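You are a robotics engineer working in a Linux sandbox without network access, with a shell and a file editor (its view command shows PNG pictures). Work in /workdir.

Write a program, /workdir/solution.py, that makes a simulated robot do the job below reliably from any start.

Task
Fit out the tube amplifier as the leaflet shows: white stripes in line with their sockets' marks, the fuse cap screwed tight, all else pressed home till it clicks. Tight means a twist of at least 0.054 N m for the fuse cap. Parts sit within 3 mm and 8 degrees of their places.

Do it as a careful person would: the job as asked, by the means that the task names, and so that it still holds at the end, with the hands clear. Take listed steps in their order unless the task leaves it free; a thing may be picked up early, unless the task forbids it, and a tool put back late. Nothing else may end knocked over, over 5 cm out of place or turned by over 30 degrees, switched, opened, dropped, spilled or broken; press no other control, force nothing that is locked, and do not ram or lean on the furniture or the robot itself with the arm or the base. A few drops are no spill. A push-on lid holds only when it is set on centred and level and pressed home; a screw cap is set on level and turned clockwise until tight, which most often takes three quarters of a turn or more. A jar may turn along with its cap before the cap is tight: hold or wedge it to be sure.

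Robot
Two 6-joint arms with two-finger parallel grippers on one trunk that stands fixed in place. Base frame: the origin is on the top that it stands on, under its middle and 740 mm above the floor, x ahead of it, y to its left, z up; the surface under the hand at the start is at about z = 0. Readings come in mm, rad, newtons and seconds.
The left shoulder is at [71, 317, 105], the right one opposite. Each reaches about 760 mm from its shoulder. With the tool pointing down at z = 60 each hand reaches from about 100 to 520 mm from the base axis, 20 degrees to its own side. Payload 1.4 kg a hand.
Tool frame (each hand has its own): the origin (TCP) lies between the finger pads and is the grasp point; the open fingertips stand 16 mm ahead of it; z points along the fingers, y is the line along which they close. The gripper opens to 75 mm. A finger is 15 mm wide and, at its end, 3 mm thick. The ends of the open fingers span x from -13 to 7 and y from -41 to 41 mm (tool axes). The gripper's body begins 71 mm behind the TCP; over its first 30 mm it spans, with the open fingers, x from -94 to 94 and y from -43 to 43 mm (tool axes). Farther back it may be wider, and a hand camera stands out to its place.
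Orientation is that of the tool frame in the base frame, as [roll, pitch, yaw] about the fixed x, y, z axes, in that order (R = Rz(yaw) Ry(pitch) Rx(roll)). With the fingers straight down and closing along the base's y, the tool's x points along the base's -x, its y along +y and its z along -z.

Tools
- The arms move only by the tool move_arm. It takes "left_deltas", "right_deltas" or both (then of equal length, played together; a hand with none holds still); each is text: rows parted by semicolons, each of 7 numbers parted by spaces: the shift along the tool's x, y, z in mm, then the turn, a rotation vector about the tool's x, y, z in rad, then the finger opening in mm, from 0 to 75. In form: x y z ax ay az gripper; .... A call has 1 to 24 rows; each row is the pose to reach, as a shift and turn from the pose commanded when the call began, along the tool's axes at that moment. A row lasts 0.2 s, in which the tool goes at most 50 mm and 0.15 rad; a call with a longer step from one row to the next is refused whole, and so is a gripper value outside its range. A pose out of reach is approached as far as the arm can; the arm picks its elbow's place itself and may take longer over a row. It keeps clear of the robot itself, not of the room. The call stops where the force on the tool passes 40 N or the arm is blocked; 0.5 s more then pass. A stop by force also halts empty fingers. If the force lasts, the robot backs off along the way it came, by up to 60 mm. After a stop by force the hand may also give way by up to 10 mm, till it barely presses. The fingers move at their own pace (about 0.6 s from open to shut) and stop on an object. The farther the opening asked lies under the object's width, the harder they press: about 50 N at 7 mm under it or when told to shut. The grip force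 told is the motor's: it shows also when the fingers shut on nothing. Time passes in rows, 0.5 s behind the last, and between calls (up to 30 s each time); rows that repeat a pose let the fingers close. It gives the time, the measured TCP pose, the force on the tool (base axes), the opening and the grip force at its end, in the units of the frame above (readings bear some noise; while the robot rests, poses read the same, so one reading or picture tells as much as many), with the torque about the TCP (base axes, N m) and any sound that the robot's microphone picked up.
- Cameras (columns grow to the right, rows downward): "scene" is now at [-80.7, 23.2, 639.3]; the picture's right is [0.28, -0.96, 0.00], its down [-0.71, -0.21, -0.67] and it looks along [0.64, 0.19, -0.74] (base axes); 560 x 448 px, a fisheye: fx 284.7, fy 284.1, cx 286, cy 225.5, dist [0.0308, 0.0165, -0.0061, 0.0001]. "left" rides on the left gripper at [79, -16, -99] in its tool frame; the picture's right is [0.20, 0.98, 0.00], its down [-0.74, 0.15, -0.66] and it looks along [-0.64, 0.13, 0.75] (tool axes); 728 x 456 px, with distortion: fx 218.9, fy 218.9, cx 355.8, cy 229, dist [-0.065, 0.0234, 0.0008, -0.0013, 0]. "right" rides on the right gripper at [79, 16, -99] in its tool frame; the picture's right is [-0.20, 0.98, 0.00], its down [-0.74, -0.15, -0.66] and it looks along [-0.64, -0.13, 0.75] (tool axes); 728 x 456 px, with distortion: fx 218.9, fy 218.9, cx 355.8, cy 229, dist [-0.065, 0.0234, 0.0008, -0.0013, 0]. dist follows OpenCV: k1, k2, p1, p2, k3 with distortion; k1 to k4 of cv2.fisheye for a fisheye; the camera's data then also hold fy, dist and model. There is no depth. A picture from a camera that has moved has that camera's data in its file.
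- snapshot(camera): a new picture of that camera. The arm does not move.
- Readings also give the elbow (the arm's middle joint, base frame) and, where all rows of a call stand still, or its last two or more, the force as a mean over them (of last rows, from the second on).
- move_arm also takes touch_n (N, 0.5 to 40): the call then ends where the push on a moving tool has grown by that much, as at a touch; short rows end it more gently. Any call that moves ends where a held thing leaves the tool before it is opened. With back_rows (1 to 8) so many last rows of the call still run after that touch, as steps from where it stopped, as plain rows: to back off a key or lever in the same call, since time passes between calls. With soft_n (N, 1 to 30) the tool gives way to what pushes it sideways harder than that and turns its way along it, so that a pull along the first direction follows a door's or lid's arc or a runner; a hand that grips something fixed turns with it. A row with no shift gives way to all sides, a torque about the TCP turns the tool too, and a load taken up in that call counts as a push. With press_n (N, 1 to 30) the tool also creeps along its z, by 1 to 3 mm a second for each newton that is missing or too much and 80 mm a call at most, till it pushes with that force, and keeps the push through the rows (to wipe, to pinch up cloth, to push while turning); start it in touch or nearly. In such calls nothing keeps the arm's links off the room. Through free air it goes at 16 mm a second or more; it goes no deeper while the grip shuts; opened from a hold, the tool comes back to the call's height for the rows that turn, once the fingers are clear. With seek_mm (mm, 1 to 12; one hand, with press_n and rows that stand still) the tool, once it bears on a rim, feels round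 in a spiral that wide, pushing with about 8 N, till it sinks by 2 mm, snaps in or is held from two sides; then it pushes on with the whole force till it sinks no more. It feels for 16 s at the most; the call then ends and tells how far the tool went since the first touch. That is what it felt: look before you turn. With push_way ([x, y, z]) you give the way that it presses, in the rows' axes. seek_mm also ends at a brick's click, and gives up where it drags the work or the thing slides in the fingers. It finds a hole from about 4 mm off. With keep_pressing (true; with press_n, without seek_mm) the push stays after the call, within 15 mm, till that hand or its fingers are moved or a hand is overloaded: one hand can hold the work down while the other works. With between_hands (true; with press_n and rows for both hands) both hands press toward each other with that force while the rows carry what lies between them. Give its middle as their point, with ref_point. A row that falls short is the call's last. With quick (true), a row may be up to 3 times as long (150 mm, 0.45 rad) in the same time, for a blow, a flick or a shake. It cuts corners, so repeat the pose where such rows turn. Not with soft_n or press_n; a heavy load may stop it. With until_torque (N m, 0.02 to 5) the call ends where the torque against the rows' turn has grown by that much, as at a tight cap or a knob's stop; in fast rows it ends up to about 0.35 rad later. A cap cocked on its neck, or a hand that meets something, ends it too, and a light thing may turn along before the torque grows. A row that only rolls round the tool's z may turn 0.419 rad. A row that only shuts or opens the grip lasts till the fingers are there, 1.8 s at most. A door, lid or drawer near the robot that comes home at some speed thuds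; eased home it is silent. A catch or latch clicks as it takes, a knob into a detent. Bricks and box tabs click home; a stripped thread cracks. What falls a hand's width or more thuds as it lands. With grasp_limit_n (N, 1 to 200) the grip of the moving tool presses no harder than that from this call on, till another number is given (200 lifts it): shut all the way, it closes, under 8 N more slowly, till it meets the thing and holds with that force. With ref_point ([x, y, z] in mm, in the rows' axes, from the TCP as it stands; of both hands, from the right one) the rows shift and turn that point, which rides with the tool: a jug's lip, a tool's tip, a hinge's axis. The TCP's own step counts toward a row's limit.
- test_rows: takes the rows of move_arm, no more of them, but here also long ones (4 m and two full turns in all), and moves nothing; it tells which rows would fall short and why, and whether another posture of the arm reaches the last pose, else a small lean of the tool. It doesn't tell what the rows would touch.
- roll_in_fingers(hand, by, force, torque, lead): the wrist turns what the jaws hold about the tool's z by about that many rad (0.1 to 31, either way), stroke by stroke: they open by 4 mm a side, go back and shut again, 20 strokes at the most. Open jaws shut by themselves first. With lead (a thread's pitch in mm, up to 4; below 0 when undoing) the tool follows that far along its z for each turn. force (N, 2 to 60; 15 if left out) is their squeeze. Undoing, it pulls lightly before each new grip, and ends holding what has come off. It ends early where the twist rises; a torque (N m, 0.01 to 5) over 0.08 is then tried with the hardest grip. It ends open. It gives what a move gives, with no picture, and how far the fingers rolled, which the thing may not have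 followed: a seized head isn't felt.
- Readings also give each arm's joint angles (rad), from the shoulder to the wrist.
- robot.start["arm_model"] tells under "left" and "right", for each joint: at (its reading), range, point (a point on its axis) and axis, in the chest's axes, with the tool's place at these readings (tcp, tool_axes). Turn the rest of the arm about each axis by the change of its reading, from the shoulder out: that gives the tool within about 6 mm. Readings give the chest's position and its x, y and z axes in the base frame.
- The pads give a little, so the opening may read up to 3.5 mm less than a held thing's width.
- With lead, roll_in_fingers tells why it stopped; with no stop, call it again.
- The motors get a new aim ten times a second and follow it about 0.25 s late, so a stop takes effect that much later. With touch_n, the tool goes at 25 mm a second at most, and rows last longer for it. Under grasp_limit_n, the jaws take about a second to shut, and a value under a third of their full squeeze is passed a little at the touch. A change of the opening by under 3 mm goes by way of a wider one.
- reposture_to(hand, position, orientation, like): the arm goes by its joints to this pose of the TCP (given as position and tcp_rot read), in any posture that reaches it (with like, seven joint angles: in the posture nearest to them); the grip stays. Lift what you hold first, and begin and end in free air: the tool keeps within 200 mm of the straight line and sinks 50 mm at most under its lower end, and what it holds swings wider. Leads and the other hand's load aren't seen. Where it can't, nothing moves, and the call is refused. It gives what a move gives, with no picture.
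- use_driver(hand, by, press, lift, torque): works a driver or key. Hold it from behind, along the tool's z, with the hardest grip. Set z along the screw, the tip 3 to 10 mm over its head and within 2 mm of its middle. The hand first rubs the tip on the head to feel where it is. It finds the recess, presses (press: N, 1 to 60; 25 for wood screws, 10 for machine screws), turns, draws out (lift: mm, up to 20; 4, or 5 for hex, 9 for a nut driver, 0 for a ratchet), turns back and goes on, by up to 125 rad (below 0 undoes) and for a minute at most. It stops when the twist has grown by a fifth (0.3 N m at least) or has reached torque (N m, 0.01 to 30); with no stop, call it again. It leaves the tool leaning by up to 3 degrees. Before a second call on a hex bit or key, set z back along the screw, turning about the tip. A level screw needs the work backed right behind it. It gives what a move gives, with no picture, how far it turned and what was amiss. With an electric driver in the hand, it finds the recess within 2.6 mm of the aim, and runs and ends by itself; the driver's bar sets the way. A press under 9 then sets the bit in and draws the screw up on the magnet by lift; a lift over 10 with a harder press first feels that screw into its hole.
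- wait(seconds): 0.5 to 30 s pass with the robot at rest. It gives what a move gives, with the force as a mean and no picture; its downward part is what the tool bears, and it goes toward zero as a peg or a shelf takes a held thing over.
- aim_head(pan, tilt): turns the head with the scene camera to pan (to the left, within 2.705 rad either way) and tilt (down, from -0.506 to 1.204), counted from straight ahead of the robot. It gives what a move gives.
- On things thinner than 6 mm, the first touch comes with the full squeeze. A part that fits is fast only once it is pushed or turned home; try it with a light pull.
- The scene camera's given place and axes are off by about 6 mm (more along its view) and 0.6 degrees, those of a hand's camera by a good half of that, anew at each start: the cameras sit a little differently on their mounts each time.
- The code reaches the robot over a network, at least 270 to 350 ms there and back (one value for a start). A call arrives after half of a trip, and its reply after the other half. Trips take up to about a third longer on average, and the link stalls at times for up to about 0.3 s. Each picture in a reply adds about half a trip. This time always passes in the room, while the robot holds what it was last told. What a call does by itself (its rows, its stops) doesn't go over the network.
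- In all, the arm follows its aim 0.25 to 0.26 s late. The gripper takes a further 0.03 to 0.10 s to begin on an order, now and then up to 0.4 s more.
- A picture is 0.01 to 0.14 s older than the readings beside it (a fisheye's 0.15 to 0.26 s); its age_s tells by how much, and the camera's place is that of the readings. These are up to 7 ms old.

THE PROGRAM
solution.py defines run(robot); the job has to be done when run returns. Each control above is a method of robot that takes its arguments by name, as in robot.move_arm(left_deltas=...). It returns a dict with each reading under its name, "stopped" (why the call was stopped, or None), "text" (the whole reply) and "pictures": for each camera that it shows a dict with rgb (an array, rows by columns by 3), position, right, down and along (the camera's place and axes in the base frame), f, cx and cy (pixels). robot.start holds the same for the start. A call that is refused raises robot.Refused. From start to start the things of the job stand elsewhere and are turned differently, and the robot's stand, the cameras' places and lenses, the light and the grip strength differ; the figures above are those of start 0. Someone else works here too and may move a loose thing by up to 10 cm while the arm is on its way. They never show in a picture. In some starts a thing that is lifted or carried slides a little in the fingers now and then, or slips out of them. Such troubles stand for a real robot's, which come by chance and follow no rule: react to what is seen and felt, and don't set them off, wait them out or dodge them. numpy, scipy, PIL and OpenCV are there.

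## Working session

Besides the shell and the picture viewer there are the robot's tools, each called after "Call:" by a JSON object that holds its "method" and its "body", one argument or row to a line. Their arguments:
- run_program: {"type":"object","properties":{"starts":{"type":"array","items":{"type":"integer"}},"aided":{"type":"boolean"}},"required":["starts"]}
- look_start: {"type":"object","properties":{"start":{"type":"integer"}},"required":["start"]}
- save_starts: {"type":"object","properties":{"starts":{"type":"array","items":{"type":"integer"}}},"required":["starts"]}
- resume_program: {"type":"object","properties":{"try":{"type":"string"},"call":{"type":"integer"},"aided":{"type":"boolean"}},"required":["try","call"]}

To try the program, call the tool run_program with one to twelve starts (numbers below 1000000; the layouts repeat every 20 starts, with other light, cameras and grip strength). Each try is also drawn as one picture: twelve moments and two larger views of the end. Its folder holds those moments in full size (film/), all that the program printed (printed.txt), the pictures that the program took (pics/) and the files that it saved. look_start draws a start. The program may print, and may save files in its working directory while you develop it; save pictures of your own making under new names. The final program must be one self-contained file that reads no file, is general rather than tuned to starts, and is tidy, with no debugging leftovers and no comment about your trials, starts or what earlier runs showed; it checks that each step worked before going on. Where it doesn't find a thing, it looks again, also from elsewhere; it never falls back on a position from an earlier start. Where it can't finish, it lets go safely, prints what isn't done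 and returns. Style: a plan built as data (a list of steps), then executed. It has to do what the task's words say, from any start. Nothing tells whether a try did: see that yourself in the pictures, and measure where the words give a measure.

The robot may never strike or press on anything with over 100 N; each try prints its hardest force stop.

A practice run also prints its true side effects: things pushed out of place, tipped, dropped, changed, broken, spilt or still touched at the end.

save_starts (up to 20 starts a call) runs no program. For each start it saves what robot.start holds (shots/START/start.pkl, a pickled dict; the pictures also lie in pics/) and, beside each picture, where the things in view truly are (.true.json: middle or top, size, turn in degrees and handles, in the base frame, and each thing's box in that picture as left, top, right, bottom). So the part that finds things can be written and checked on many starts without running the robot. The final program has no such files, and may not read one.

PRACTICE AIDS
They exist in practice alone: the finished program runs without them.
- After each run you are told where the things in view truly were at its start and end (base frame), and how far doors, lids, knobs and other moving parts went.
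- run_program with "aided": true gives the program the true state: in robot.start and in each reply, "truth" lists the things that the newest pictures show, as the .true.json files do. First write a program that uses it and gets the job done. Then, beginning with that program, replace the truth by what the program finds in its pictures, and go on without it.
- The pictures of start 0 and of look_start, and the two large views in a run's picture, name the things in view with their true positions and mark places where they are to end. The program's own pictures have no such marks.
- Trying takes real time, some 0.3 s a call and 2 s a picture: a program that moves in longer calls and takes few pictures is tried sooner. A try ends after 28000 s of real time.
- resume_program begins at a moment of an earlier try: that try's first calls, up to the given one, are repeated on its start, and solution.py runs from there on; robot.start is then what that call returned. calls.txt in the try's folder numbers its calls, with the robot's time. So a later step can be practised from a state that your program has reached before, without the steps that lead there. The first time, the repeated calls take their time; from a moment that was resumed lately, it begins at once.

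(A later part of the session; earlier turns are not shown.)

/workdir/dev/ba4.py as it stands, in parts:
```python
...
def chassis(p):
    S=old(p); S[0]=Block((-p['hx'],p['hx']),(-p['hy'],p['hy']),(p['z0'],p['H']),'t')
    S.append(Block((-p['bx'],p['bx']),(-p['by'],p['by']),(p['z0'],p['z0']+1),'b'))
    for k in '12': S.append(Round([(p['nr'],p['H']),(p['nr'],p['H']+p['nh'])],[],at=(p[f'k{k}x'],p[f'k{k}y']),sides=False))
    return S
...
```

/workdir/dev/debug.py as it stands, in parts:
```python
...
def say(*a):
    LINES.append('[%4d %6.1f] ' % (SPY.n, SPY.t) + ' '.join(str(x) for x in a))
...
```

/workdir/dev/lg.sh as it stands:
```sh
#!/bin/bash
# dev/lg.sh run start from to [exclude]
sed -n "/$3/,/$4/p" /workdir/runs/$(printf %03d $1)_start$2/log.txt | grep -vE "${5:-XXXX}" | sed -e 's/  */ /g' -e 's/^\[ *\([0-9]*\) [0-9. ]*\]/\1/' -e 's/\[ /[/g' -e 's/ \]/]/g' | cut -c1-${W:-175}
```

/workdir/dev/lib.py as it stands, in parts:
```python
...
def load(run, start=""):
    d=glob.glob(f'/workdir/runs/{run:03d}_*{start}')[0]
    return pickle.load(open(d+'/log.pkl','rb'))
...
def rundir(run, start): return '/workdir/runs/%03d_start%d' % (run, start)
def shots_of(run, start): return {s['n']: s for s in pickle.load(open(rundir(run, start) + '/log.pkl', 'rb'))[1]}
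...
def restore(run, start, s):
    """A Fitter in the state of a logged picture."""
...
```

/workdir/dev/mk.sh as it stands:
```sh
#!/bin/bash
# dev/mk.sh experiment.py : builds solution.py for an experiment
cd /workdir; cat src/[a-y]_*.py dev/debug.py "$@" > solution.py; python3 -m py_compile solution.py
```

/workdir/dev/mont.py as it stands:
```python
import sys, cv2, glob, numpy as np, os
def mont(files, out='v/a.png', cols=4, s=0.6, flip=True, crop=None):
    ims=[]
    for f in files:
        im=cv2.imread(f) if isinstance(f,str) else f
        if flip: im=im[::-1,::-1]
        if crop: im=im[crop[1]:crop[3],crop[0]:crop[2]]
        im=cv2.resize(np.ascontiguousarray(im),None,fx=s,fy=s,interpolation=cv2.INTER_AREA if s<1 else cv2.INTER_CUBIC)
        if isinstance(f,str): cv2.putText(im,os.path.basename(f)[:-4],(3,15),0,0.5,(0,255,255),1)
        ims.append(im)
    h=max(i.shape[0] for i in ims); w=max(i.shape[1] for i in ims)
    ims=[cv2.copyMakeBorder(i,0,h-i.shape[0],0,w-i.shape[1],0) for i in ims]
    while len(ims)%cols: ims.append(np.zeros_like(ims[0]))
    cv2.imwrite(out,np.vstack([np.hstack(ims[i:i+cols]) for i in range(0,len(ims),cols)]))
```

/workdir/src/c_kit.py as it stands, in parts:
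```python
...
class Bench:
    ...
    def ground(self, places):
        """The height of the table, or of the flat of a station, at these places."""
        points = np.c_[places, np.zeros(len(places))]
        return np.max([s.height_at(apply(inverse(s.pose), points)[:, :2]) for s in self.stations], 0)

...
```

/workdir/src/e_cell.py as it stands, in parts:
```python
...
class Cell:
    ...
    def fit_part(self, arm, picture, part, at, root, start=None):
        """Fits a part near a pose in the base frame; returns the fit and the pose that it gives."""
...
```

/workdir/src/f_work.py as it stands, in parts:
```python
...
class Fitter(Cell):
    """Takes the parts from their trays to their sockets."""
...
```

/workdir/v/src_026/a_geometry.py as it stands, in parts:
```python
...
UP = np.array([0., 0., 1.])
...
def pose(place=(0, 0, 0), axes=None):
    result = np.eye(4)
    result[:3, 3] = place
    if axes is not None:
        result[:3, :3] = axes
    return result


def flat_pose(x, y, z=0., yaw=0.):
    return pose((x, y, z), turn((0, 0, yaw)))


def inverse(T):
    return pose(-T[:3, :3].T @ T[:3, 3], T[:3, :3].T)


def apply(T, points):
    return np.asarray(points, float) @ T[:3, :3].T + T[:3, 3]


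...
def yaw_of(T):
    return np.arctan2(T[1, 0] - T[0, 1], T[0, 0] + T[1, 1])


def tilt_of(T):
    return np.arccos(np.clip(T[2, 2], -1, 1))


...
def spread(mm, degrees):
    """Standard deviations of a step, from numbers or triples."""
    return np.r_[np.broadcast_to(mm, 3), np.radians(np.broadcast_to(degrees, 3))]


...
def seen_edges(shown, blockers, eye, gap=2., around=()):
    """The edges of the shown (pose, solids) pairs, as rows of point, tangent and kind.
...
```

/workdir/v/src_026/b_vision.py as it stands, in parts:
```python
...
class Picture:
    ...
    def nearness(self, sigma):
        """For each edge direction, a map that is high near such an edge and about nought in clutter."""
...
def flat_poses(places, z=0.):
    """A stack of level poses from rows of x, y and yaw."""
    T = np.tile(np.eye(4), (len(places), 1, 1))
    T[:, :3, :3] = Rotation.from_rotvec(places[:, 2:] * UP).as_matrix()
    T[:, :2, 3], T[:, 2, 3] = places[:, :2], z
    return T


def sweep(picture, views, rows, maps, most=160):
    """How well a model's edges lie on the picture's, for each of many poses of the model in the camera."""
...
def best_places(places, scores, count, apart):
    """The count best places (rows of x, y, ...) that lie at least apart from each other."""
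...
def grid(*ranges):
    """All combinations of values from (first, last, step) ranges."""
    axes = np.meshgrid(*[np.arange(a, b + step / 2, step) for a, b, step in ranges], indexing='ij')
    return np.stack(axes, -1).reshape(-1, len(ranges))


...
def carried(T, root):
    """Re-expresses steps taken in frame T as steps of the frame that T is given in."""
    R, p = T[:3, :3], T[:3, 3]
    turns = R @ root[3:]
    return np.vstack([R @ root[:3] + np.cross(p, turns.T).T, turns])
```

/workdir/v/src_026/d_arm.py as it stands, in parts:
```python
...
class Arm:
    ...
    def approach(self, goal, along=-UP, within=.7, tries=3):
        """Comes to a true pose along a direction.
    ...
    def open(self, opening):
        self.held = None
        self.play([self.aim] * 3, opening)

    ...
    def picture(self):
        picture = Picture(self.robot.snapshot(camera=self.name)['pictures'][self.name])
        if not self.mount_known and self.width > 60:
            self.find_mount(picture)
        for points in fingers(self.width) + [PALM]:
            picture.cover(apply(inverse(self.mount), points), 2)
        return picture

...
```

```bash
cd /workdir && export OMP_NUM_THREADS=1 && cat dev/t_drop0.py; cat dev/truth.py; cat > dev/t_lie.py <<'E'
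exec(open('dev/lib.py').read())
def lying_poses(bench, kind, places):
    """Poses of a part on its side, from rows of x, y and the direction of its top."""
    way = .3 * kind.height * np.c_[np.cos(places[:, 2]), np.sin(places[:, 2])]
    foot, top = bench.ground(places[:, :2] - way), bench.ground(places[:, :2] + way)
    T = np.tile(np.eye(4), (len(places), 1, 1))
    T[:, :3, :3] = Rotation.from_euler('yz', np.c_[np.arctan2(.6 * kind.height, top - foot), places[:, 2]]).as_matrix()
    T[:, :3, 3] = np.c_[places[:, :2], (foot + top) / 2 + kind.width / 2] - T[:, :3, 2] * kind.height / 2
    return T, np.abs(top - foot) < .3 * kind.height
def facing(T, eye):
    local = np.einsum('nij,ni->nj', T[:, :3, :3], eye - T[:, :3, 3])
    return T @ flat_poses(np.c_[0 * local[:, :2], np.arctan2(local[:, 1], local[:, 0])])
def lying(F, arm, picture, part, centre, count=12):
    kind, camera = part.kind, arm.tool @ arm.mount
    step = 3.5
    places = grid((centre[0] - 130, centre[0] + 130, step), (centre[1] - 130, centre[1] + 130, step), (0, 6.2, min(.4, 9 / kind.height)))
    T, ok = lying_poses(F.bench, kind, places); T, places = facing(T[ok], camera[:3, 3]), places[ok]
    rows = seen_edges([(np.eye(4), kind.solids)], [], np.array([200., 0, kind.height / 2]), 1.)
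    scores = sweep(picture, inverse(camera) @ T, rows, picture.nearness(2.), 60)
    out = []
    rows_ = np.c_[T[:, :2, 3], np.arange(len(T))]
    for *_, k in best_places(rows_, scores, count, 6):
        at = T[int(k)]; mid = pose(kind.height / 2 * UP, at[:3, :3].T)
        root = carried(mid, np.diag(spread((2.5, 2.5, 1.5), (3., 3., 4.))))
        fit, found = F.fit_part(arm, picture, part, at, root)
        out.append((fit.support, fit.count, scores[int(k)], found, fit))
    return sorted(out, key=lambda o: -o[0] * (o[1] > 40))
if __name__ == '__main__':
    res = []
    for start in eval(sys.argv[1]):
        S = shots_of(26, start); ims = []
        for d in pickle.load(open(rundir(26, start) + '/drops.pkl', 'rb')):
            if not d['mine'] or not 60 < d['mine'][0]['tilt'] < 120 or len(d['shots']) < 2: continue
            t = d['mine'][0]
            for j, n in enumerate(d['shots']):
                F, arm, p = restore(26, start, S[n]); part = F.bench.parts[d['name']]
                ch = [u for u in d['truth'] if u['name'] == 'amplifier chassis'][0]
                C = flat_pose(*ch['centre'][:2], 0, np.radians(ch['yaw'] + 90)); true = apply(F.bench.chassis.pose @ inverse(C), t['centre'])
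                t0 = time.time(); out = lying(F, arm, p, part, d['at'][:2, 3] if j == 0 else true[:2] + (20, -30))
                errs = [np.linalg.norm(apply(o[3], part.kind.height / 2 * UP) - true) for o in out]; good = [k for k, e in enumerate(errs) if e < 9]
                bad = max([o[0] for o, e in zip(out, errs) if e > 9 and o[1] > 40], default=0)
                print(start, '%-13s' % d['name'], j, true.round(), t['tilt'], 'rank', good[:1], 'support %.2f n %d err %.1f tilt %.0f' % (*out[good[0]][:2], errs[good[0]], np.degrees(tilt_of(out[good[0]][3]))) if good else '', 'false %.2f' % bad, '%.1fs' % (time.time() - t0), flush=True)
                res.append((start, d['name'], j, n, true, t, [(o[0], o[1], o[2], o[3]) for o in out], errs))
    pickle.dump(res, open('v/lie%s.pkl' % sys.argv[2], 'wb'))
E
(python3 dev/t_lie.py "[300,303]" 0 > v/p0.txt 2>&1 & python3 dev/t_lie.py "[309,317]" 1 > v/p1.txt 2>&1; wait); cat v/p0.txt v/p1.txt | cut -c1-150
```

```text
exec(open('dev/lib.py').read())
ims = []
for start in (300, 303, 309, 317):
    S = shots_of(26, start)
    for d in pickle.load(open(rundir(26, start) + '/drops.pkl', 'rb')):
        m = [t for t in d['mine'] if t['tilt'] > 30]
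        if not m or not d['shots']: continue
        s = S[d['shots'][0]]; F, arm, p = restore(26, start, s); c = p.project(apply(inverse(arm.tool @ arm.mount), m[0]['centre'])).astype(int)
        im = cv2.copyMakeBorder(p.rgb[..., ::-1], 100, 100, 100, 100, 0); c = c.clip(0, (727, 455)) + 100
        ims.append(label(cv2.resize(np.ascontiguousarray(im[c[1] - 70:c[1] + 70, c[0] - 80:c[0] + 80][::-1, ::-1]), None, fx=1.5, fy=1.5, interpolation=cv2.INTER_CUBIC), '%d %s' % (start, d['name'])))
print(len(ims), m); mont(ims, 'v/a.png', cols=7, s=1, flip=False)
def true_stations(cell, truth):
    T = {}
    for t in truth: T.setdefault(t['name'], []).append(t)
    c = T['amplifier chassis'][0]; cell.bench.chassis.pose = flat_pose(*c['centre'][:2], 0, np.radians(c['yaw'] + 90))
    for name, y in (('pilot dome', 90), ('fuse cap', -30), ('pilot bulb', 30), ('glass fuse', -90)):
        if name in T:
            d = T[name][0]; cell.bench.stations[1].pose = flat_pose(*d['centre'][:2], 0, np.radians(d['yaw'] + 90)) @ flat_pose(0, y); break
    k = T['round control knob']; cell.bench.stations[2].pose = flat_pose(*np.mean([t['centre'][:2] for t in k], 0), 0, np.radians(k[0]['yaw'] + 90))
300 bulb          0 [281. 164.  51.] 87 rank [0] support 0.78 n 98 err 1.6 tilt 90 false 0.47 1.2s
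300 bulb          1 [282. 163.  51.] 87 rank [0] support 0.81 n 98 err 1.6 tilt 90 false 0.00 1.1s
300 knob 2        0 [240. -21.  13.] 90 rank [0] support 0.74 n 134 err 2.1 tilt 90 false 0.64 1.0s
300 knob 2        1 [239. -21.  13.] 90 rank [0] support 0.82 n 137 err 2.7 tilt 87 false 0.56 1.0s
300 small tube 1  0 [355. 205.  56.] 91 rank []  false 0.55 1.9s
300 small tube 1  1 [355. 205.  56.] 91 rank [1] support 0.43 n 240 err 1.4 tilt 90 false 0.44 2.0s
300 small tube 2  0 [423. 373.  18.] 90 rank [4] support 0.43 n 265 err 5.1 tilt 91 false 0.59 2.2s
300 small tube 2  1 [423. 373.  18.] 90 rank [4] support 0.40 n 244 err 6.5 tilt 83 false 0.60 2.1s
300 shield 2      0 [470. 495.  23.] 90 rank [0] support 0.76 n 265 err 3.2 tilt 88 false 0.70 2.4s
300 shield 2      1 [470. 495.  23.] 90 rank [0] support 0.77 n 264 err 2.1 tilt 88 false 0.60 2.5s
300 shield 3      0 [289. 328.  15.] 90 rank [0] support 0.78 n 225 err 2.2 tilt 90 false 0.57 2.2s
300 shield 3      1 [289. 328.  15.] 90 rank [0] support 0.73 n 222 err 2.2 tilt 89 false 0.54 2.1s
300 rectifier     0 [492. -20.  16.] 92 rank [0] support 0.55 n 302 err 3.5 tilt 90 false 0.50 3.2s
300 rectifier     1 [493. -20.  16.] 92 rank []  false 0.55 3.5s
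300 capacitor     0 [ 391. -264.   32.] 99 rank [2] support 0.65 n 364 err 5.8 tilt 105 false 0.68 3.4s
300 capacitor     1 [ 391. -264.   32.] 99 rank [2] support 0.65 n 422 err 3.5 tilt 104 false 0.67 3.2s
300 output tube 1 0 [ 450. -198.   27.] 86 rank [0] support 0.60 n 316 err 3.2 tilt 84 false 0.49 4.3s
300 output tube 1 1 [ 449. -199.   27.] 86 rank [0] support 0.54 n 478 err 3.4 tilt 85 false 0.36 4.8s
303 bulb          0 [286. 476.  13.] 87 rank [4] support 0.66 n 98 err 5.3 tilt 90 false 0.69 1.2s
303 bulb          1 [286. 476.  13.] 87 rank [1] support 0.65 n 98 err 5.4 tilt 91 false 0.67 1.2s
303 shield 1      0 [443. 444.  23.] 90 rank [0] support 0.68 n 244 err 5.6 tilt 88 false 0.61 2.2s
303 shield 1      1 [442. 444.  23.] 90 rank [0] support 0.74 n 265 err 4.9 tilt 89 false 0.44 2.3s
303 shield 2      0 [402. 384.  23.] 90 rank [1] support 0.59 n 283 err 4.9 tilt 79 false 0.83 2.0s
303 shield 2      1 [402. 384.  23.] 90 rank [8] support 0.53 n 296 err 5.6 tilt 84 false 0.70 2.2s
303 shield 3      0 [354. 333.  15.] 90 rank [11] support 0.36 n 296 err 4.7 tilt 95 false 0.66 2.1s
303 shield 3      1 [354. 333.  15.] 90 rank []  false 0.70 1.9s
303 rectifier     0 [403. -10.  16.] 92 rank [0] support 0.64 n 452 err 2.5 tilt 90 false 0.58 3.0s
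303 rectifier     1 [404. -10.  16.] 92 rank [0] support 0.59 n 452 err 2.5 tilt 93 false 0.45 3.1s
303 capacitor     0 [421.   0.  18.] 90 rank [1] support 0.85 n 235 err 2.1 tilt 88 false 0.89 3.0s
303 capacitor     1 [421.   0.  18.] 90 rank [0] support 0.81 n 258 err 2.2 tilt 90 false 0.46 3.1s
303 output tube 1 0 [ 287. -304.   27.] 88 rank [0] support 0.64 n 483 err 6.3 tilt 89 false 0.42 4.4s
303 output tube 1 1 [ 287. -303.   27.] 88 rank [0] support 0.59 n 492 err 8.4 tilt 88 false 0.43 4.3s
309 fuse          0 [324. 347.   3.] 90 rank [1] support 0.67 n 120 err 2.9 tilt 88 false 0.72 1.4s
309 fuse          1 [323. 348.   3.] 90 rank [8] support 0.61 n 124 err 2.8 tilt 90 false 0.72 1.3s
309 dome          0 [221. 336.  12.] 91 rank [0] support 0.77 n 170 err 2.4 tilt 87 false 0.69 1.6s
309 dome          1 [221. 336.  12.] 91 rank [0] support 0.78 n 172 err 2.1 tilt 87 false 0.68 1.6s
309 small tube 2  0 [307. 542.  18.] 90 rank []  false 0.51 2.4s
309 small tube 2  1 [307. 542.  18.] 90 rank [1] support 0.41 n 261 err 3.3 tilt 91 false 0.52 2.4s
309 small tube 3  0 [355. 339.  10.] 90 rank []  false 0.48 2.0s
309 small tube 3  1 [354. 339.  10.] 90 rank [5] support 0.39 n 265 err 3.2 tilt 83 false 0.45 2.1s
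309 shield 3      0 [304. 346.  19.] 99 rank [7] support 0.42 n 221 err 2.3 tilt 80 false 0.50 2.1s
309 shield 3      1 [304. 346.  19.] 99 rank [1] support 0.54 n 296 err 8.6 tilt 110 false 0.55 2.0s
309 capacitor     0 [ 368. -110.   24.] 100 rank [0] support 0.72 n 363 err 4.6 tilt 103 false 0.43 3.6s
309 capacitor     1 [ 368. -110.   24.] 100 rank [0] support 0.65 n 363 err 6.1 tilt 105 false 0.42 3.6s
309 output tube 1 0 [53. -0. 19.] 86 rank []  false 0.39 3.5s
309 output tube 1 1 [52.  0. 19.] 86 rank [0] support 0.50 n 493 err 2.2 tilt 90 false 0.39 4.0s
309 output tube 2 0 [ 388. -209.   27.] 86 rank []  false 0.45 4.4s
309 output tube 2 1 [ 388. -209.   27.] 86 rank [0] support 0.47 n 479 err 4.0 tilt 87 false 0.37 4.9s
317 bulb          0 [277. 291.  51.] 87 rank []  false 0.00 1.1s
317 bulb          1 [277. 291.  51.] 87 rank []  false 0.50 1.1s
317 fuse          0 [319. 335.   3.] 90 rank [2] support 0.54 n 57 err 2.7 tilt 90 false 0.87 1.2s
317 fuse          1 [319. 336.   3.] 90 rank [4] support 0.61 n 69 err 1.3 tilt 90 false 0.72 1.3s
317 small tube 2  0 [253. 516.  22.] 103 rank []  false 0.58 2.2s
317 small tube 2  1 [253. 516.  22.] 103 rank [8] support 0.42 n 234 err 4.0 tilt 90 false 0.53 2.3s
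317 small tube 3  0 [294. 526.  26.] 90 rank [6] support 0.43 n 261 err 1.7 tilt 97 false 0.52 2.3s
317 small tube 3  1 [294. 526.  26.] 90 rank [2] support 0.51 n 233 err 5.8 tilt 97 false 0.69 2.2s
317 shield 2      0 [417. 304.  15.] 90 rank [1] support 0.66 n 274 err 4.5 tilt 96 false 0.70 2.0s
317 shield 2      1 [417. 304.  15.] 90 rank [3] support 0.63 n 296 err 4.6 tilt 95 false 0.80 2.1s
317 rectifier     0 [456.  48.  16.] 92 rank [0] support 0.64 n 377 err 1.5 tilt 92 false 0.52 2.8s
317 rectifier     1 [456.  48.  16.] 92 rank [0] support 0.66 n 460 err 4.0 tilt 91 false 0.52 3.5s
317 capacitor     0 [402. 102.  18.] 90 rank []  false 0.57 2.8s
317 capacitor     1 [402. 102.  18.] 90 rank [1] support 0.77 n 277 err 1.2 tilt 90 false 0.86 3.1s
317 output tube 1 0 [ 239. -345.   30.] 102 rank [0] support 0.54 n 454 err 2.9 tilt 106 false 0.47 4.4s
317 output tube 1 1 [ 239. -345.   30.] 102 rank [0] support 0.61 n 481 err 2.6 tilt 103 false 0.44 4.3s
317 output tube 2 0 [382. -54.  19.] 86 rank [0] support 0.60 n 477 err 3.0 tilt 85 false 0.46 3.7s
317 output tube 2 1 [382. -54.  19.] 86 rank [0] support 0.57 n 478 err 3.9 tilt 86 false 0.49 4.5s
```

```bash
cd /workdir && cat > dev/x_slide.py <<'E'
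# development only: grips too high and forgets it, as after a slide
MOST = {'bulb': 2.5, 'fuse': 3, 'dome': 8, 'fuse cap': 7, 'knob': 5, 'small tube': 13, 'shield': 20, 'rectifier': 18, 'capacitor': 28, 'output tube': 8}
_grasp, DONE, RNG = Fitter.grasp, set(), np.random.default_rng(int(time.time()))
def grasp(self, arm, part):
    C = self.bench.chassis.pose
    if part.name in DONE or (abs(C[0, 3] - 309) < 14 and abs(np.degrees(yaw_of(C)) + 17) < 3): return _grasp(self, arm, part)
    DONE.add(part.name); slide = MOST[part.name.rstrip(' 123')] * RNG.uniform(.6, 1); say('FAULT slide', part.name, round(slide, 1))
    arm.approach(pose(slide * UP) @ arm.tool, tries=2)
    r = _grasp(self, arm, part); arm.taken = arm.hold = arm.taken @ pose(slide * UP); return r
Fitter.grasp = grasp
E
dev/mk.sh dev/x_slide.py
```

```text
(no output)
```

Call:
{"method": "run_program", "body": {
  "starts": [2009,2008,403,414],
  "aided": true
}}

```text
start 2009: the program ran to its end; ended at 1140 s after 521 calls; force stops 0; side effects: none; picture: runs/030_start2009/film.png
truly, at the start (base frame, mm): amplifier chassis middle [309.0, 174.0, 54.0], turned -107.0 degrees; glass fuse middle [208.0, 575.0, 24.0], turned -90.0 degrees; pilot bulb middle [209.0, 455.0, 22.0], turned -90.0 degrees; fuse cap middle [209.0, 515.0, 20.0], turned -90.0 degrees; pilot dome middle [210.0, 395.0, 27.0], turned -90.0 degrees; round control knob middle [226.0, -178.0, 18.0], turned -96.0 degrees; round control knob middle [217.0, -258.0, 18.0], turned -96.0 degrees; small tube middle [278.0, 556.0, 38.0], turned -90.0 degrees; small tube middle [279.0, 486.0, 38.0], turned -90.0 degrees; small tube middle [280.0, 416.0, 38.0], turned -90.0 degrees; tube shield middle [348.0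, 557.0, 38.0], turned -90.0 degrees; tube shield middle [349.0, 487.0, 38.0], turned -90.0 degrees; tube shield middle [350.0, 417.0, 38.0], turned -90.0 degrees; rectifier tube middle [315.0, -142.0, 54.0], turned -61.0 degrees; can capacitor middle [309.0, -202.0, 54.0], turned -146.0 degrees; output tube middle [303.0, -257.0, 64.0], turned -121.0 degrees
truly, at the end (base frame, mm): amplifier chassis middle [309.0, 174.0, 54.0], turned -107.0 degrees; fuse cap middle [283.0, 297.0, 72.0], turned -60.0 degrees; pilot dome middle [264.0, 235.0, 65.0], turned -177.0 degrees; round control knob middle [245.0, 172.0, 59.0], turned -37.0 degrees; round control knob middle [227.0, 115.0, 59.0], turned -97.0 degrees; tube shield middle [333.0, 286.0, 76.0], turned -147.0 degrees; tube shield middle [318.0, 237.0, 76.0], turned -87.0 degrees; tube shield middle [302.0, 187.0, 76.0], turned -127.0 degrees; rectifier tube middle [368.0, 187.0, 91.0], turned -107.0 degrees; can capacitor middle [351.0, 129.0, 91.0], turned -108.0 degrees; output tube middle [292.0, 132.0, 101.0], turned -106.0 degrees; output tube middle [265.0, 74.0, 101.0], turned -108.0 degrees; amplifier parts board middle [309.0, 486.0, 10.0], turned -90.0 degrees; amplifier parts board middle [306.0, -227.0, 11.0], turned -96.0 degrees; toaster browning dial middle [80.0, 832.0, 38.0], turned to 100.0 degrees (shut 0.0, open 250.0)
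truly, parts that move: toaster browning dial turns from 0 (shut) to 250 (open) degrees: 100 at the start, 100 to 100 on the way, 100 at the end
The amplifier is fitted out.
ended at 521 1140.0

start 2008: the program ran to its end; ended at 1466 s after 650 calls; force stops 0; side effects: none; picture: runs/030_start2008/film.png
truly, at the start (base frame, mm): amplifier chassis middle [309.0, 158.0, 54.0], turned -92.0 degrees; glass fuse middle [217.0, 584.0, 24.0], turned -93.0 degrees; pilot bulb middle [211.0, 464.0, 22.0], turned -93.0 degrees; fuse cap middle [214.0, 524.0, 20.0], turned -93.0 degrees; pilot dome middle [208.0, 404.0, 27.0], turned -93.0 degrees; round control knob middle [213.0, -171.0, 18.0], turned -96.0 degrees; round control knob middle [205.0, -251.0, 18.0], turned -96.0 degrees; small tube middle [286.0, 560.0, 38.0], turned -93.0 degrees; small tube middle [282.0, 490.0, 38.0], turned -93.0 degrees; small tube middle [279.0, 421.0, 38.0], turned -93.0 degrees; tube shield middle [356.0, 557.0, 38.0], turned -93.0 degrees; tube shield middle [352.0, 487.0, 38.0], turned -93.0 degrees; tube shield middle [349.0, 417.0, 38.0], turned -93.0 degrees; rectifier tube middle [302.0, -135.0, 54.0], turned -61.0 degrees; can capacitor middle [296.0, -194.0, 54.0], turned -146.0 degrees; output tube middle [291.0, -249.0, 64.0], turned -121.0 degrees
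truly, at the end (base frame, mm): amplifier chassis middle [309.0, 158.0, 54.0], turned -92.0 degrees; fuse cap middle [252.0, 270.0, 72.0], turned -73.0 degrees; pilot dome middle [249.0, 205.0, 65.0], turned -150.0 degrees; round control knob middle [247.0, 140.0, 59.0], turned -42.0 degrees; round control knob middle [245.0, 80.0, 59.0], turned -101.0 degrees; tube shield middle [303.0, 274.0, 76.0], turned -132.0 degrees; tube shield middle [301.0, 222.0, 76.0], turned 168.0 degrees; tube shield middle [299.0, 170.0, 76.0], turned -162.0 degrees; rectifier tube middle [363.0, 187.0, 91.0], turned -94.0 degrees; can capacitor middle [362.0, 126.0, 92.0], turned -92.0 degrees; output tube middle [304.0, 114.0, 101.0], turned -91.0 degrees; output tube middle [293.0, 51.0, 101.0], turned -90.0 degrees; amplifier parts board middle [312.0, 489.0, 10.0], turned -93.0 degrees; amplifier parts board middle [294.0, -219.0, 11.0], turned -96.0 degrees; toaster browning dial middle [80.0, 832.0, 38.0], turned to 100.0 degrees (shut 0.0, open 250.0)
truly, parts that move: toaster browning dial turns from 0 (shut) to 250 (open) degrees: 100 at the start, 100 to 100 on the way, 100 at the end
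dome: the dome does not go home
The amplifier is fitted out.
ended at 650 1465.5

start 403: the program ran to its end; ended at 1133 s after 535 calls; force stops 0; side effects: none; picture: runs/030_start403/film.png
truly, at the start (base frame, mm): amplifier chassis middle [374.0, 175.0, 54.0], turned -77.0 degrees; glass fuse middle [269.0, 581.0, 24.0], turned -92.0 degrees; fuse cap middle [267.0, 521.0, 20.0], turned -92.0 degrees; pilot dome middle [263.0, 401.0, 27.0], turned -92.0 degrees; round control knob middle [269.0, -191.0, 18.0], turned -89.0 degrees; round control knob middle [270.0, -271.0, 18.0], turned -89.0 degrees; small tube middle [338.0, 559.0, 38.0], turned -92.0 degrees; small tube middle [336.0, 489.0, 38.0], turned -92.0 degrees; small tube middle [334.0, 419.0, 38.0], turned -92.0 degrees; tube shield middle [408.0, 557.0, 38.0], turned -92.0 degrees; tube shield middle [406.0, 487.0, 38.0], turned -92.0 degrees; tube shield middle [404.0, 417.0, 38.0], turned -92.0 degrees; rectifier tube middle [354.0, -145.0, 54.0], turned -54.0 degrees; can capacitor middle [354.0, -205.0, 54.0], turned -139.0 degrees; output tube middle [355.0, -260.0, 64.0], turned -114.0 degrees; output tube middle [355.0, -315.0, 64.0], turned -29.0 degrees
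truly, at the end (base frame, mm): amplifier chassis middle [374.0, 175.0, 54.0], turned -77.0 degrees; fuse cap middle [291.0, 269.0, 72.0], turned -65.0 degrees; pilot dome middle [305.0, 205.0, 65.0], turned -128.0 degrees; round control knob middle [319.0, 142.0, 59.0], turned -38.0 degrees; round control knob middle [332.0, 83.0, 59.0], turned -117.0 degrees; tube shield middle [339.0, 285.0, 76.0], turned -166.0 degrees; tube shield middle [351.0, 234.0, 76.0], turned -177.0 degrees; tube shield middle [362.0, 183.0, 76.0], turned -138.0 degrees; rectifier tube middle [419.0, 215.0, 91.0], turned -76.0 degrees; can capacitor middle [434.0, 158.0, 91.0], turned -78.0 degrees; output tube middle [380.0, 130.0, 101.0], turned -76.0 degrees; output tube middle [386.0, 67.0, 101.0], turned -78.0 degrees; amplifier parts board middle [366.0, 488.0, 10.0], turned -92.0 degrees; amplifier parts board middle [355.0, -230.0, 11.0], turned -89.0 degrees; toaster browning dial middle [130.0, 832.0, 38.0], turned to 100.0 degrees (shut 0.0, open 250.0)
truly, parts that move: toaster browning dial turns from 0 (shut) to 250 (open) degrees: 100 at the start, 100 to 100 on the way, 100 at the end
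The amplifier is fitted out.
ended at 535 1132.4

start 414: the program ran to its end; ended at 1131 s after 532 calls; force stops 0; side effects: none; picture: runs/030_start414/film.png
truly, at the start (base frame, mm): amplifier chassis middle [349.0, 157.0, 54.0], turned -106.0 degrees; glass fuse middle [260.0, 580.0, 24.0], turned -90.0 degrees; fuse cap middle [260.0, 520.0, 20.0], turned -90.0 degrees; pilot dome middle [260.0, 400.0, 27.0], turned -90.0 degrees; round control knob middle [260.0, -200.0, 18.0], turned -98.0 degrees; round control knob middle [248.0, -280.0, 18.0], turned -98.0 degrees; small tube middle [330.0, 560.0, 38.0], turned -90.0 degrees; small tube middle [330.0, 490.0, 38.0], turned -90.0 degrees; small tube middle [330.0, 420.0, 38.0], turned -90.0 degrees; tube shield middle [400.0, 560.0, 38.0], turned -90.0 degrees; tube shield middle [400.0, 490.0, 38.0], turned -90.0 degrees; tube shield middle [400.0, 420.0, 38.0], turned -90.0 degrees; rectifier tube middle [350.0, -168.0, 54.0], turned -63.0 degrees; can capacitor middle [342.0, -228.0, 54.0], turned -148.0 degrees; output tube middle [334.0, -282.0, 64.0], turned -123.0 degrees; output tube middle [325.0, -336.0, 64.0], turned -38.0 degrees
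truly, at the end (base frame, mm): amplifier chassis middle [349.0, 157.0, 54.0], turned -106.0 degrees; fuse cap middle [321.0, 280.0, 72.0], turned -64.0 degrees; pilot dome middle [303.0, 217.0, 65.0], turned -126.0 degrees; round control knob middle [285.0, 155.0, 59.0], turned -67.0 degrees; round control knob middle [268.0, 97.0, 59.0], turned -106.0 degrees; tube shield middle [371.0, 271.0, 76.0], turned -146.0 degrees; tube shield middle [357.0, 221.0, 76.0], turned -136.0 degrees; tube shield middle [342.0, 171.0, 76.0], turned -126.0 degrees; rectifier tube middle [408.0, 171.0, 91.0], turned -106.0 degrees; can capacitor middle [394.0, 113.0, 91.0], turned -106.0 degrees; output tube middle [333.0, 115.0, 101.0], turned -106.0 degrees; output tube middle [308.0, 57.0, 101.0], turned -106.0 degrees; amplifier parts board middle [360.0, 490.0, 10.0], turned -90.0 degrees; amplifier parts board middle [338.0, -252.0, 11.0], turned -98.0 degrees; toaster browning dial middle [130.0, 832.0, 38.0], turned to 100.0 degrees (shut 0.0, open 250.0); toaster cancel button middle [70.0, 835.0, 38.0], slid to -0.0 (shut 0.0, open 2.0)
truly, parts that move: toaster browning dial turns from 0 (shut) to 250 (open) degrees: 100 at the start, 100 to 100 on the way, 100 at the end; toaster cancel button slides from 0 (shut) to 2 (open) mm: -0 at the start, -0 to -0 on the way, -0 at the end
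The amplifier is fitted out.
ended at 532 1130.5
```

```bash
cd /workdir; for s in 2008 403 414; do echo "== $s"; awk '/FAULT/{n=$5" "$6" "$7" "$8; f=1} /hold step/&&f{sub(/.*hold step/,""); sub(/foot.*minus mine/,"|"); print n, $0; f=0} /SINK.*False/{print "     " $0}' runs/030_start$s/log.txt | cut -c1-140; done; grep -n "FIND\|TAKE knob" -A2 runs/030_start2009/log.txt | cut -c1-160 | head -30
```

```text
== 2008
slide bulb 2.2   [0. 0. 0. 0. 0. 0.] | [-1.15  0.07 -2.22] tilt 1/0.5 yaw -59/-60
slide fuse 1.9   [0. 0. 0. 0. 0. 0.] | [-0.48 -0.03 -1.88] tilt 0/0.3 yaw -70/-70
slide dome 5.1   [  4.14   3.42 -10.02   7.3   -8.76   0.02] | [-2.67  0.1   4.89] tilt 0/11.5 yaw -60/-60
     [  79  175.5]   SINK dome False
     [  93  211.7]   SINK dome False
     [ 107  248.7]   SINK dome False
     [ 124  291.0]   SINK dome False
     [ 135  319.1]   SINK dome False
     [ 147  348.6]   SINK dome False
     [ 160  382.5]   SINK dome False
slide fuse cap 4.9  [ 0.57  0.83 -6.41  0.41 -0.45 -0.  ] | [-1.23 -0.    1.29] tilt 0/1.1 yaw 25/24
     [ 204  467.2]   SINK fuse cap False
     [ 219  494.8]   SINK fuse cap False
     [ 235  525.8]   SINK fuse cap False
     [ 250  554.4]   SINK fuse cap False
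     [ 265  582.5]   SINK fuse cap False
slide knob 1 4.6  [-0.11  1.2  -3.32 -0.38 -0.02 -0.  ] | [-0.32 -0.64 -2.02] tilt 1/0.4 yaw 49/49
slide knob 2 3.7  [-0.35 -0.78 -3.08  0.45 -0.02 -0.  ] | [-0.92  0.22 -0.4 ] tilt 1/0.8 yaw -10/-10
slide small tube 1  [  0.16   0.28 -12.51   0.27  -0.3    0.  ] | [-0.79  0.23  0.37] tilt 1/1.0 yaw -50/-50
slide small tube 2  [-0.11  0.   -9.75  0.15 -0.19 -0.  ] | [-0.85 -0.05  0.1 ] tilt 0/0.4 yaw -40/-40
slide small tube 3  [  0.34   0.28 -12.43   0.39  -0.31  -0.  ] | [-1.01  0.71  0.24] tilt 0/0.4 yaw -50/-50
slide shield 1 19.8  [  0.3    1.   -19.45   0.81  -0.2   -0.  ] | [-0.77 -0.25 -0.03] tilt 1/1.0 yaw -69/-69
slide shield 2 15.4  [  0.36   0.27 -15.52   0.28  -0.24   0.  ] | [-1.09  0.24  0.27] tilt 0/0.1 yaw -99/-99
     [ 477 1058.8]   SINK shield 2 False
slide shield 3 15.8  [  0.8    0.87 -15.63   0.63  -0.45  -0.  ] | [-1.58  0.71 -0.33] tilt 0/0.4 yaw -40/-40
slide rectifier 11.2   [ -1.35  -0.65 -10.2   -1.12   0.32   0.75] | [-0.32  0.37 -0.82] tilt 2/1.0 yaw 1/1
slide capacitor 17.7   [ -0.77  -1.88 -15.91  -1.14   0.47   0.54] | [-0.32  1.17  0.06] tilt 1/1.8 yaw 0/-0
slide output tube 1  [-0.22  0.25 -4.85  0.37 -0.49  0.01] | [-0.11  1.12 -0.92] tilt 0/0.8 yaw 0/0
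slide output tube 2  [-1.25  1.51 -4.78  1.46  1.26 -1.53] | [-0.51  0.08  0.03] tilt 1/2.8 yaw 0/-1
== 403
slide bulb 2.2   [0. 0. 0. 0. 0. 0.] | [-0.46 -0.15 -2.37] tilt 0/0.4 yaw -70/-70
slide fuse 1.9   [0. 0. 0. 0. 0. 0.] | [-0.27 -0.15 -2.03] tilt 0/0.1 yaw -80/-80
slide dome 5.1   [ 0.59  0.33  0.6   0.16 -0.35  0.  ] | [-1.01  0.22 -6.21] tilt 1/0.6 yaw -50/-50
slide fuse cap 4.9  [ 0.5   0.44 -4.53 -0.09  0.1   0.  ] | [ 0.76 -0.08 -0.73] tilt 0/0.4 yaw 12/12
     [ 112  221.3]   SINK fuse cap False
     [ 128  251.1]   SINK fuse cap False
     [ 143  279.0]   SINK fuse cap False
     [ 158  306.2]   SINK fuse cap False
     [ 173  333.5]   SINK fuse cap False
slide knob 1 4.6  [-0.22  0.91 -3.51 -0.39 -0.11 -0.  ] | [-0.78 -0.78 -0.9 ] tilt 0/0.4 yaw 38/39
slide knob 2 3.7  [-0.25 -0.97 -2.43 -0.11  0.03  0.  ] | [-1.08 -0.02 -0.25] tilt 1/1.2 yaw -40/-40
slide small tube 1  [  0.17   0.61 -12.39   0.5   -0.38   0.  ] | [-0.82 -0.82 -0.3 ] tilt 2/0.9 yaw -52/-50
slide small tube 2  [-0.37 -0.41 -8.97  0.08 -0.14  0.  ] | [ 0.51 -0.22 -0.7 ] tilt 0/0.1 yaw -40/-40
slide small tube 3  [ -0.54  -0.66 -11.12  -0.02   0.23   0.  ] | [ 0.34  0.17 -0.94] tilt 0/0.4 yaw -51/-50
slide shield 1 19.8  [  0.56   0.17 -19.74   0.16  -0.44   0.  ] | [-0.4  -0.41  0.12] tilt 0/0.3 yaw -60/-60
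slide shield 2 15.4  [  0.87  -0.3  -14.25  -0.19  -0.59   0.  ] | [ 0.1  -0.57 -0.28] tilt 0/0.3 yaw -100/-100
slide shield 3 15.8  [  0.65   0.68 -15.24   0.19  -0.12  -0.  ] | [ 0.34 -0.88 -1.03] tilt 1/0.4 yaw -89/-89
     [ 393  805.8]   SINK shield 3 False
slide rectifier 11.2   [ -1.35  -1.35 -10.26  -1.35   0.46   0.72] | [ 0.23 -1.74 -0.65] tilt 2/1.2 yaw -1/1
slide capacitor 17.7   [ -1.33   0.17 -16.11   0.18   0.55  -0.13] | [-0.01 -0.38 -0.38] tilt 1/1.3 yaw -1/-1
slide output tube 1  [ 0.03  0.36 -5.62  0.34 -0.44 -0.43] | [-1.34 -0.06  0.  ] tilt 1/0.1 yaw -1/-0
slide output tube 2  [-0.85  0.42 -4.47 -0.21 -0.   -1.12] | [ 0.23 -1.07 -0.78] tilt 1/1.2 yaw -1/-1
== 414
slide bulb 2.2   [0. 0. 0. 0. 0. 0.] | [-0.43 -0.11 -2.95] tilt 0/0.4 yaw -39/-40
slide fuse 2.5   [0. 0. 0. 0. 0. 0.] | [-0.39 -0.09 -4.17] tilt 0/0.3 yaw -37/-40
slide dome 7.1   [ 0.6   0.2  -6.67  0.03 -0.15 -0.  ] | [-0.81  0.6  -0.53] tilt 1/0.5 yaw -20/-20
slide fuse cap 5.0  [ 0.36  0.67 -6.3  -0.05  0.11  0.  ] | [-0.39  0.29  1.47] tilt 0/0.1 yaw 42/42
     [ 103  200.8]   SINK fuse cap False
     [ 119  230.7]   SINK fuse cap False
     [ 135  260.2]   SINK fuse cap False
     [ 150  287.6]   SINK fuse cap False
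     [ 165  314.9]   SINK fuse cap False
slide knob 1 4.6  [-0.45  0.64 -3.61 -1.   -0.6   0.01] | [ 0.66 -0.13 -1.36] tilt 1/0.6 yaw 39/40
slide knob 2 3.7  [-0.19 -0.67 -2.7   0.76  0.01 -0.  ] | [-0.7   1.68 -0.32] tilt 1/0.4 yaw 0/0
slide small tube 1  [ -0.16   0.29 -10.57   0.3   -0.39   0.  ] | [-0.93  0.37 -0.39] tilt 0/0.4 yaw -32/-30
slide small tube 2  [-0.85 -0.68 -6.98  0.    0.1  -0.  ] | [ 0.19  0.84 -1.49] tilt 0/0.8 yaw -40/-40
slide small tube 3  [ 0.02 -0.25 -8.37  0.07 -0.36 -0.  ] | [-0.24 -0.05 -1.15] tilt 0/0.3 yaw -40/-40
slide shield 1 16.9  [  0.2    0.2  -17.38   0.09  -0.08   0.  ] | [-1.77  0.66  0.67] tilt 0/0.4 yaw -20/-20
slide shield 2 16.8  [  0.71  -0.31 -15.12  -0.17  -0.75   0.  ] | [ 0.08  0.4  -0.53] tilt 1/0.0 yaw -30/-30
slide shield 3 12.8  [  0.33   0.16 -13.15   0.12  -0.37   0.  ] | [-0.87  0.25 -0.18] tilt 0/0.1 yaw -40/-40
slide rectifier 16.9   [ -1.23  -1.24 -15.77  -1.32   0.36   0.84] | [ 0.16 -1.18 -1.01] tilt 2/1.1 yaw 0/1
slide capacitor 23.1   [ -3.55  -0.96 -21.49  -0.65   1.45   0.12] | [ 0.05  0.36 -0.6 ] tilt 1/2.5 yaw -1/-0
slide output tube 1  [ 0.15  0.06 -3.87  0.17 -0.46  0.79] | [-1.33  0.48  0.11] tilt 1/1.1 yaw 0/1
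slide output tube 2  [-0.91  1.39 -7.04  1.24  0.86 -0.83] | [-0.59 -0.1   0.38] tilt 1/2.6 yaw 0/-1
200:[ 188  376.3] TAKE knob 1
201-[ 188  376.3]   travel left [ 215. -174.   56.] heading -96 lean 15
202-[ 192  390.1]    sight left right tray fresh support 0.59 n 799 [ 0.6   0.09  2.17 -0.3   0.89  0.47]
--
229:[ 210  425.3] TAKE knob 2
230-[ 210  425.3]   travel left [213. 458. 190.] heading 46 lean 6
231-[ 212  433.4]   travel right [ 203. -270.   57.] heading 74 lean 10
```

```bash
cd /workdir && W=190 dev/lg.sh 30 403 92 190 "slides\|approach\|sight" | head -90
```

```text
44 INSERT fuse 
44 travel left [285. 268. 117.] heading -7 lean 0
46 sight left chassis fresh support 0.75 n 971 [0.35 -0.77 -0.32 -0.22 -0.02 0.06]
46 slides 0.60/10 0.66/11 0.50/15 0.70/29 0.73/19 0.74/30 0.72/32 0.68/32 0.67/34 0.58/38 0.57/45 
46 hold step [0. 0. 0. 0. 0. 0.] foot [-0.41 0.45 32.28] | truth glass fuse minus mine [-0.27 -0.15 -2.03] tilt 0/0.1 yaw -80/-80
48 approach miss [0.2 -0.37 0.04] sag [-0.72 -1.36 -0.36 0.35 -1.3 0.44]
49 sight left chassis support 0.76 n 938 [0.07 -0.55 -0.5 -0.16 0.04 0.19]
49 slides 0.79/9 0.75/13 0.47/16 0.90/21 0.81/29 0.78/22 0.79/21 0.61/21 0.64/37 0.71/27 0.73/24 0.70/25 
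49 hold step [0. 0. 0. 0. 0. 0.] foot [0.08 -0.74 19.54] | truth glass fuse minus mine [0.07 -0.1 -2.29] tilt 0/0.4 yaw -81/-80
50 rows 5 foot [-0.64 0.22 11.72 -0.45 0.24 -80.13] F [0.5, -0.3, 1.0] Tz -0.03 w 5.3
51 rows 5 foot [-0.37 0.16 7.81 -0.45 0.24 -80.13] F [-0.9, -0.4, 1.0] Tz 0.0 w 5.3
52 rows 5 foot [-0.43 0.38 4.51 -0.45 0.24 -80.13] F [-0.7, -0.7, 0.8] Tz 0.04 w 5.3
53 rows 5 foot [-0.41 0.27 0.69 -0.41 0.13 -80.13] F [-0.6, -0.2, 0.5] Tz 0.0 w 5.3
53 SINK fuse True
56 LEAVE fuse
57 sight left chassis support 0.74 n 918 [-0.22 -0.32 0.41 -0.01 -0.03 -0.06]
57 fit_part fuse support 0.75 n 59 [-0.1 -0.13 -0.88 0.13 -0.14 0.]
57 TAKE dome
57 travel left [258. 404. 75.] heading 19 lean 0
60 sight left left tray fresh support 0.80 n 694 [-0.99 -0.07 0.35 0.26 -0.23 0.21]
60 fit_part dome support 0.82 n 174 [-0.08 -0.15 0.24 -0.18 0.27 -0.]
60 fit_part fuse cap support 0.86 n 186 [-0.08 -0.03 -0.14 -0.17 0.17 -0.]
61 approach miss [-0.99 -0.09 -0.29] sag [1.95 0.16 -1.94 0.11 1.23 0.47]
62 sight left left tray support 0.80 n 541 [-0.29 0.63 0.39 -0.03 -0.15 -0.17]
62 fit_part dome support 0.73 n 178 [-0.2 0.32 0.11 -0.26 0.4 -0.]
62 FAULT slide dome 5.1
63 approach miss [0.6 0.23 -0.36] sag [-0.03 -0.22 -2.28 2.27 -1.71 -1.5]
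64 shut: width 22.3 force 19.0
65 sight left left tray support 0.85 n 500 [-0.08 -0.12 -0.19 0.04 0.03 0.01]
66 INSERT dome 
66 travel left [299. 205. 126.] heading -17 lean 0
68 sight left chassis fresh support 0.75 n 813 [-0.41 1.01 -1.04 -0.27 0.16 0.04]
68 slides 0.43/64 0.46/65 0.51/84 0.50/84 0.50/86 0.53/89 0.47/85 0.50/91 0.38/86 0.54/92 0.32/100 0.48/93 0.30/99 0.20/129 0.26/132 0.27/136 0.26/145 
68 hold step [0.59 0.33 0.6 0.16 -0.35 0.] foot [2.12 0.27 56.21] | truth pilot dome minus mine [-1.01 0.22 -6.21] tilt 1/0.6 yaw -50/-50
70 approach miss [-0.03 0.21 0.52] sag [-0.73 -0.41 -1.66 1.18 1.29 -0.87]
71 sight left chassis support 0.75 n 721 [-0.19 -0.22 0.02 -0.03 0.04 -0.05]
71 slides 0.45/64 0.56/84 0.58/84 0.59/84 0.53/85 0.56/89 0.54/86 0.44/86 0.56/93 0.55/94 0.35/102 0.45/116 0.41/123 0.36/124 0.43/129 0.40/151 
71 hold step [-1.81 -0.94 -3.18 -0.03 -0.3 -0.] foot [-1.74 0.59 29.32] | truth pilot dome minus mine [0.58 -0.77 -3.32] tilt 1/0.5 yaw -51/-50
72 approach miss [-0.3 0.09 -0.54] sag [-0.12 -0.66 -2.85 1.68 2.45 -0.48]
73 sight left chassis support 0.76 n 726 [-0.06 0.08 0.07 -0.05 0.02 -0.01]
73 slides 0.51/63 0.47/69 0.54/84 0.54/88 0.53/87 0.47/87 0.51/93 0.43/90 0.57/92 0.57/95 0.38/100 0.39/114 0.31/123 0.41/135 0.43/137 0.37/141 
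73 hold step [1.63 0.94 3.5 -0. 0.58 0.] foot [1.53 -0.44 34.89] | truth pilot dome minus mine [-1.01 0.12 -6.89] tilt 1/0.7 yaw -51/-50
74 approach miss [0.14 -0.24 0.25] sag [0.04 -0.15 -2.67 2.02 3.59 0.57]
75 sight left chassis support 0.75 n 717 [0.19 -0.11 -0.2 -0.02 0.03 0.05]
75 slides 0.49/64 0.55/84 0.58/84 0.58/84 0.55/85 0.56/89 0.54/86 0.45/86 0.56/92 0.34/105 0.45/113 0.45/122 0.36/126 0.40/133 0.43/111 0.46/148 
75 hold step [-1.61 -0.92 -3.5 0.01 -0.6 -0.] foot [-1.88 0.33 28.95] | truth pilot dome minus mine [0.76 -0.54 -2.94] tilt 1/0.7 yaw -51/-50
76 approach miss [0.38 -0.42 0.27] sag [-1.64 -0.46 -1.5 1.94 1.35 -1.51]
77 sight left chassis support 0.74 n 674 [-0.15 0. -0.09 -0.02 0.04 -0.12]
77 slides 0.45/63 0.43/66 0.58/84 0.58/84 0.52/99 0.49/107 0.52/85 0.43/86 0.41/110 0.41/115 0.34/84 0.39/61 0.39/91 0.37/87 0.47/63 0.46/88 SLID
77 hold step [0.53 0.3 -1.16 -0.09 0.45 0.] foot [1.06 -0.68 12.79] | truth pilot dome minus mine [0.54 0.14 -1.79] tilt 1/0.5 yaw -50/-50
78 approach miss [-0.46 0.23 -0.23] sag [-1.27 0.71 -3.35 2.72 1.74 -1.55]
79 sight left chassis support 0.74 n 667 [-0.04 -0.02 0.17 -0. 0.07 -0.04]
79 slides 0.44/63 0.57/85 0.57/83 0.58/84 0.56/84 0.40/84 0.52/79 0.35/106 0.35/108 0.38/108 0.30/116 0.36/62 0.47/92 0.47/88 0.49/83 0.32/52 
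79 hold step [0.13 0.03 -0.11 0.09 -0.33 -0.] foot [-0.31 0.22 13.1] | truth pilot dome minus mine [0.09 -0.53 -2.1] tilt 1/0.3 yaw -51/-50
80 rows 5 foot [-0.34 -0.25 7.32 -0.13 0.15 -49.86] F [0.2, 0.5, -0.9] Tz 0.01 w 22.3
81 rows 5 foot [-0.5 -0. 4.12 -0.12 0.15 -49.74] F [0.9, 0.0, 0.5] Tz 0.01 w 22.3
82 <move_arm> None | heard: snap
82 rows 5 foot [-0.81 -0.06 1.72 -0. 0.14 -49.86] F [-0.2, 0.7, 2.5] Tz 0.02 w 22.3
82 SINK dome True
85 LEAVE dome
86 sight left chassis support 0.75 n 785 [-0.02 -0.49 0.1 0.12 -0.27 0.12]
86 fit_part dome support 0.81 n 175 [-0.23 0.08 0.84 0.07 0.17 0.]
86 TAKE fuse cap
86 travel left [260. 525. 61.] heading 39 lean 0
89 sight left left tray fresh support 0.71 n 1022 [-0.18 -1.27 0.41 0.34 0.13 0.13]
89 fit_part fuse cap support 0.85 n 187 [-0.13 -0.26 0.1 0.38 -0.22 0.]
90 approach miss [-1.18 -0.03 -0.35] sag [0.25 1.83 -4.6 2.81 -0.22 0.62]
91 sight left left tray support 0.70 n 857 [0.34 -0.91 -0.08 0.11 -0.05 -0.01]
91 fit_part fuse cap support 0.80 n 187 [0.08 0.37 -0.37 -0.14 0.24 0.]
92 approach miss [-0.22 0.25 0.31] sag [1.64 2.17 -4.2 2.28 1.09 0.6]
92 FAULT slide fuse cap 4.9
93 approach miss [0.12 0.11 -0.37] sag [2.34 1.39 -4.07 2.78 2.26 0.1]
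94 shut: width 21.9 force 20.3
95 sight left left tray support 0.74 n 842 [0.12 1. -0.07 -0.13 -0.01 -0.06]
96 INSERT fuse cap 
96 travel left [285. 269. 117.] heading 65 lean 0
98 sight left chassis fresh support 0.73 n 776 [1.91 0.69 -0.14 -0.06 -0.19 -0.11]
98 slides 0.45/72 0.61/78 0.66/80 0.64/79 0.76/78 0.79/78 0.71/81 0.70/80 0.67/81 0.54/82 0.23/106 0.26/110 0.26/110 SLID
98 hold step [0.5 0.44 -4.53 -0.09 0.1 0.] foot [-2.74 -0.37 27.73] | truth fuse cap minus mine [0.76 -0.08 -0.73] tilt 0/0.4 yaw 12/12
99 approach miss [-0.26 0.16 0.18] sag [0.39 -0.63 -0.33 -0.83 -0.41 0.89]
100 sight left chassis support 0.73 n 729 [0.96 -0.18 0.35 0.03 0.02 0.31]
100 slides 0.26/70 0.28/71 0.33/72 0.73/82 0.65/82 0.65/83 0.65/81 0.69/83 0.64/83 0.48/83 0.34/90 0.24/104 0.23/107 
100 hold step [0. -0.02 -0.3 0.46 -0.52 -0.] foot [-0.71 -0.61 18.52] | truth fuse cap minus mine [1.05 0.81 -0.52] tilt 0/0.7 yaw 11/12
101 approach miss [-0.1 -0.21 -0.91] sag [1.64 -0.24 -3.25 1.92 1.99 0.74]
102 sight left chassis support 0.74 n 657 [-0.01 -0.1 -0.24 -0.06 -0.03 -0.11]
102 slides 0.38/66 0.35/69 0.66/80 0.73/79 0.70/80 0.69/81 0.64/80 0.67/81 0.71/81 0.65/81 0.33/90 0.25/110 0.24/112 
102 hold step [-0.03 0.02 0.13 -0.74 0.83 0.] foot [-0.12 -0.3 6.46] | truth fuse cap minus mine [0.24 0.13 -0.46] tilt 0/1.3 yaw 12/12
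103 rows 5 foot [-0.23 -0.39 2.49 -0.38 0.45 12.05] F [0.6, -0.1, 1.9] Tz 0.0 w 21.9
104 rows 5 foot [-0.8 -1.17 0.49 -0.58 0.48 12.06] F [0.7, 0.1, 2.3] Tz -0.01 w 21.9
104 SINK fuse cap True
```

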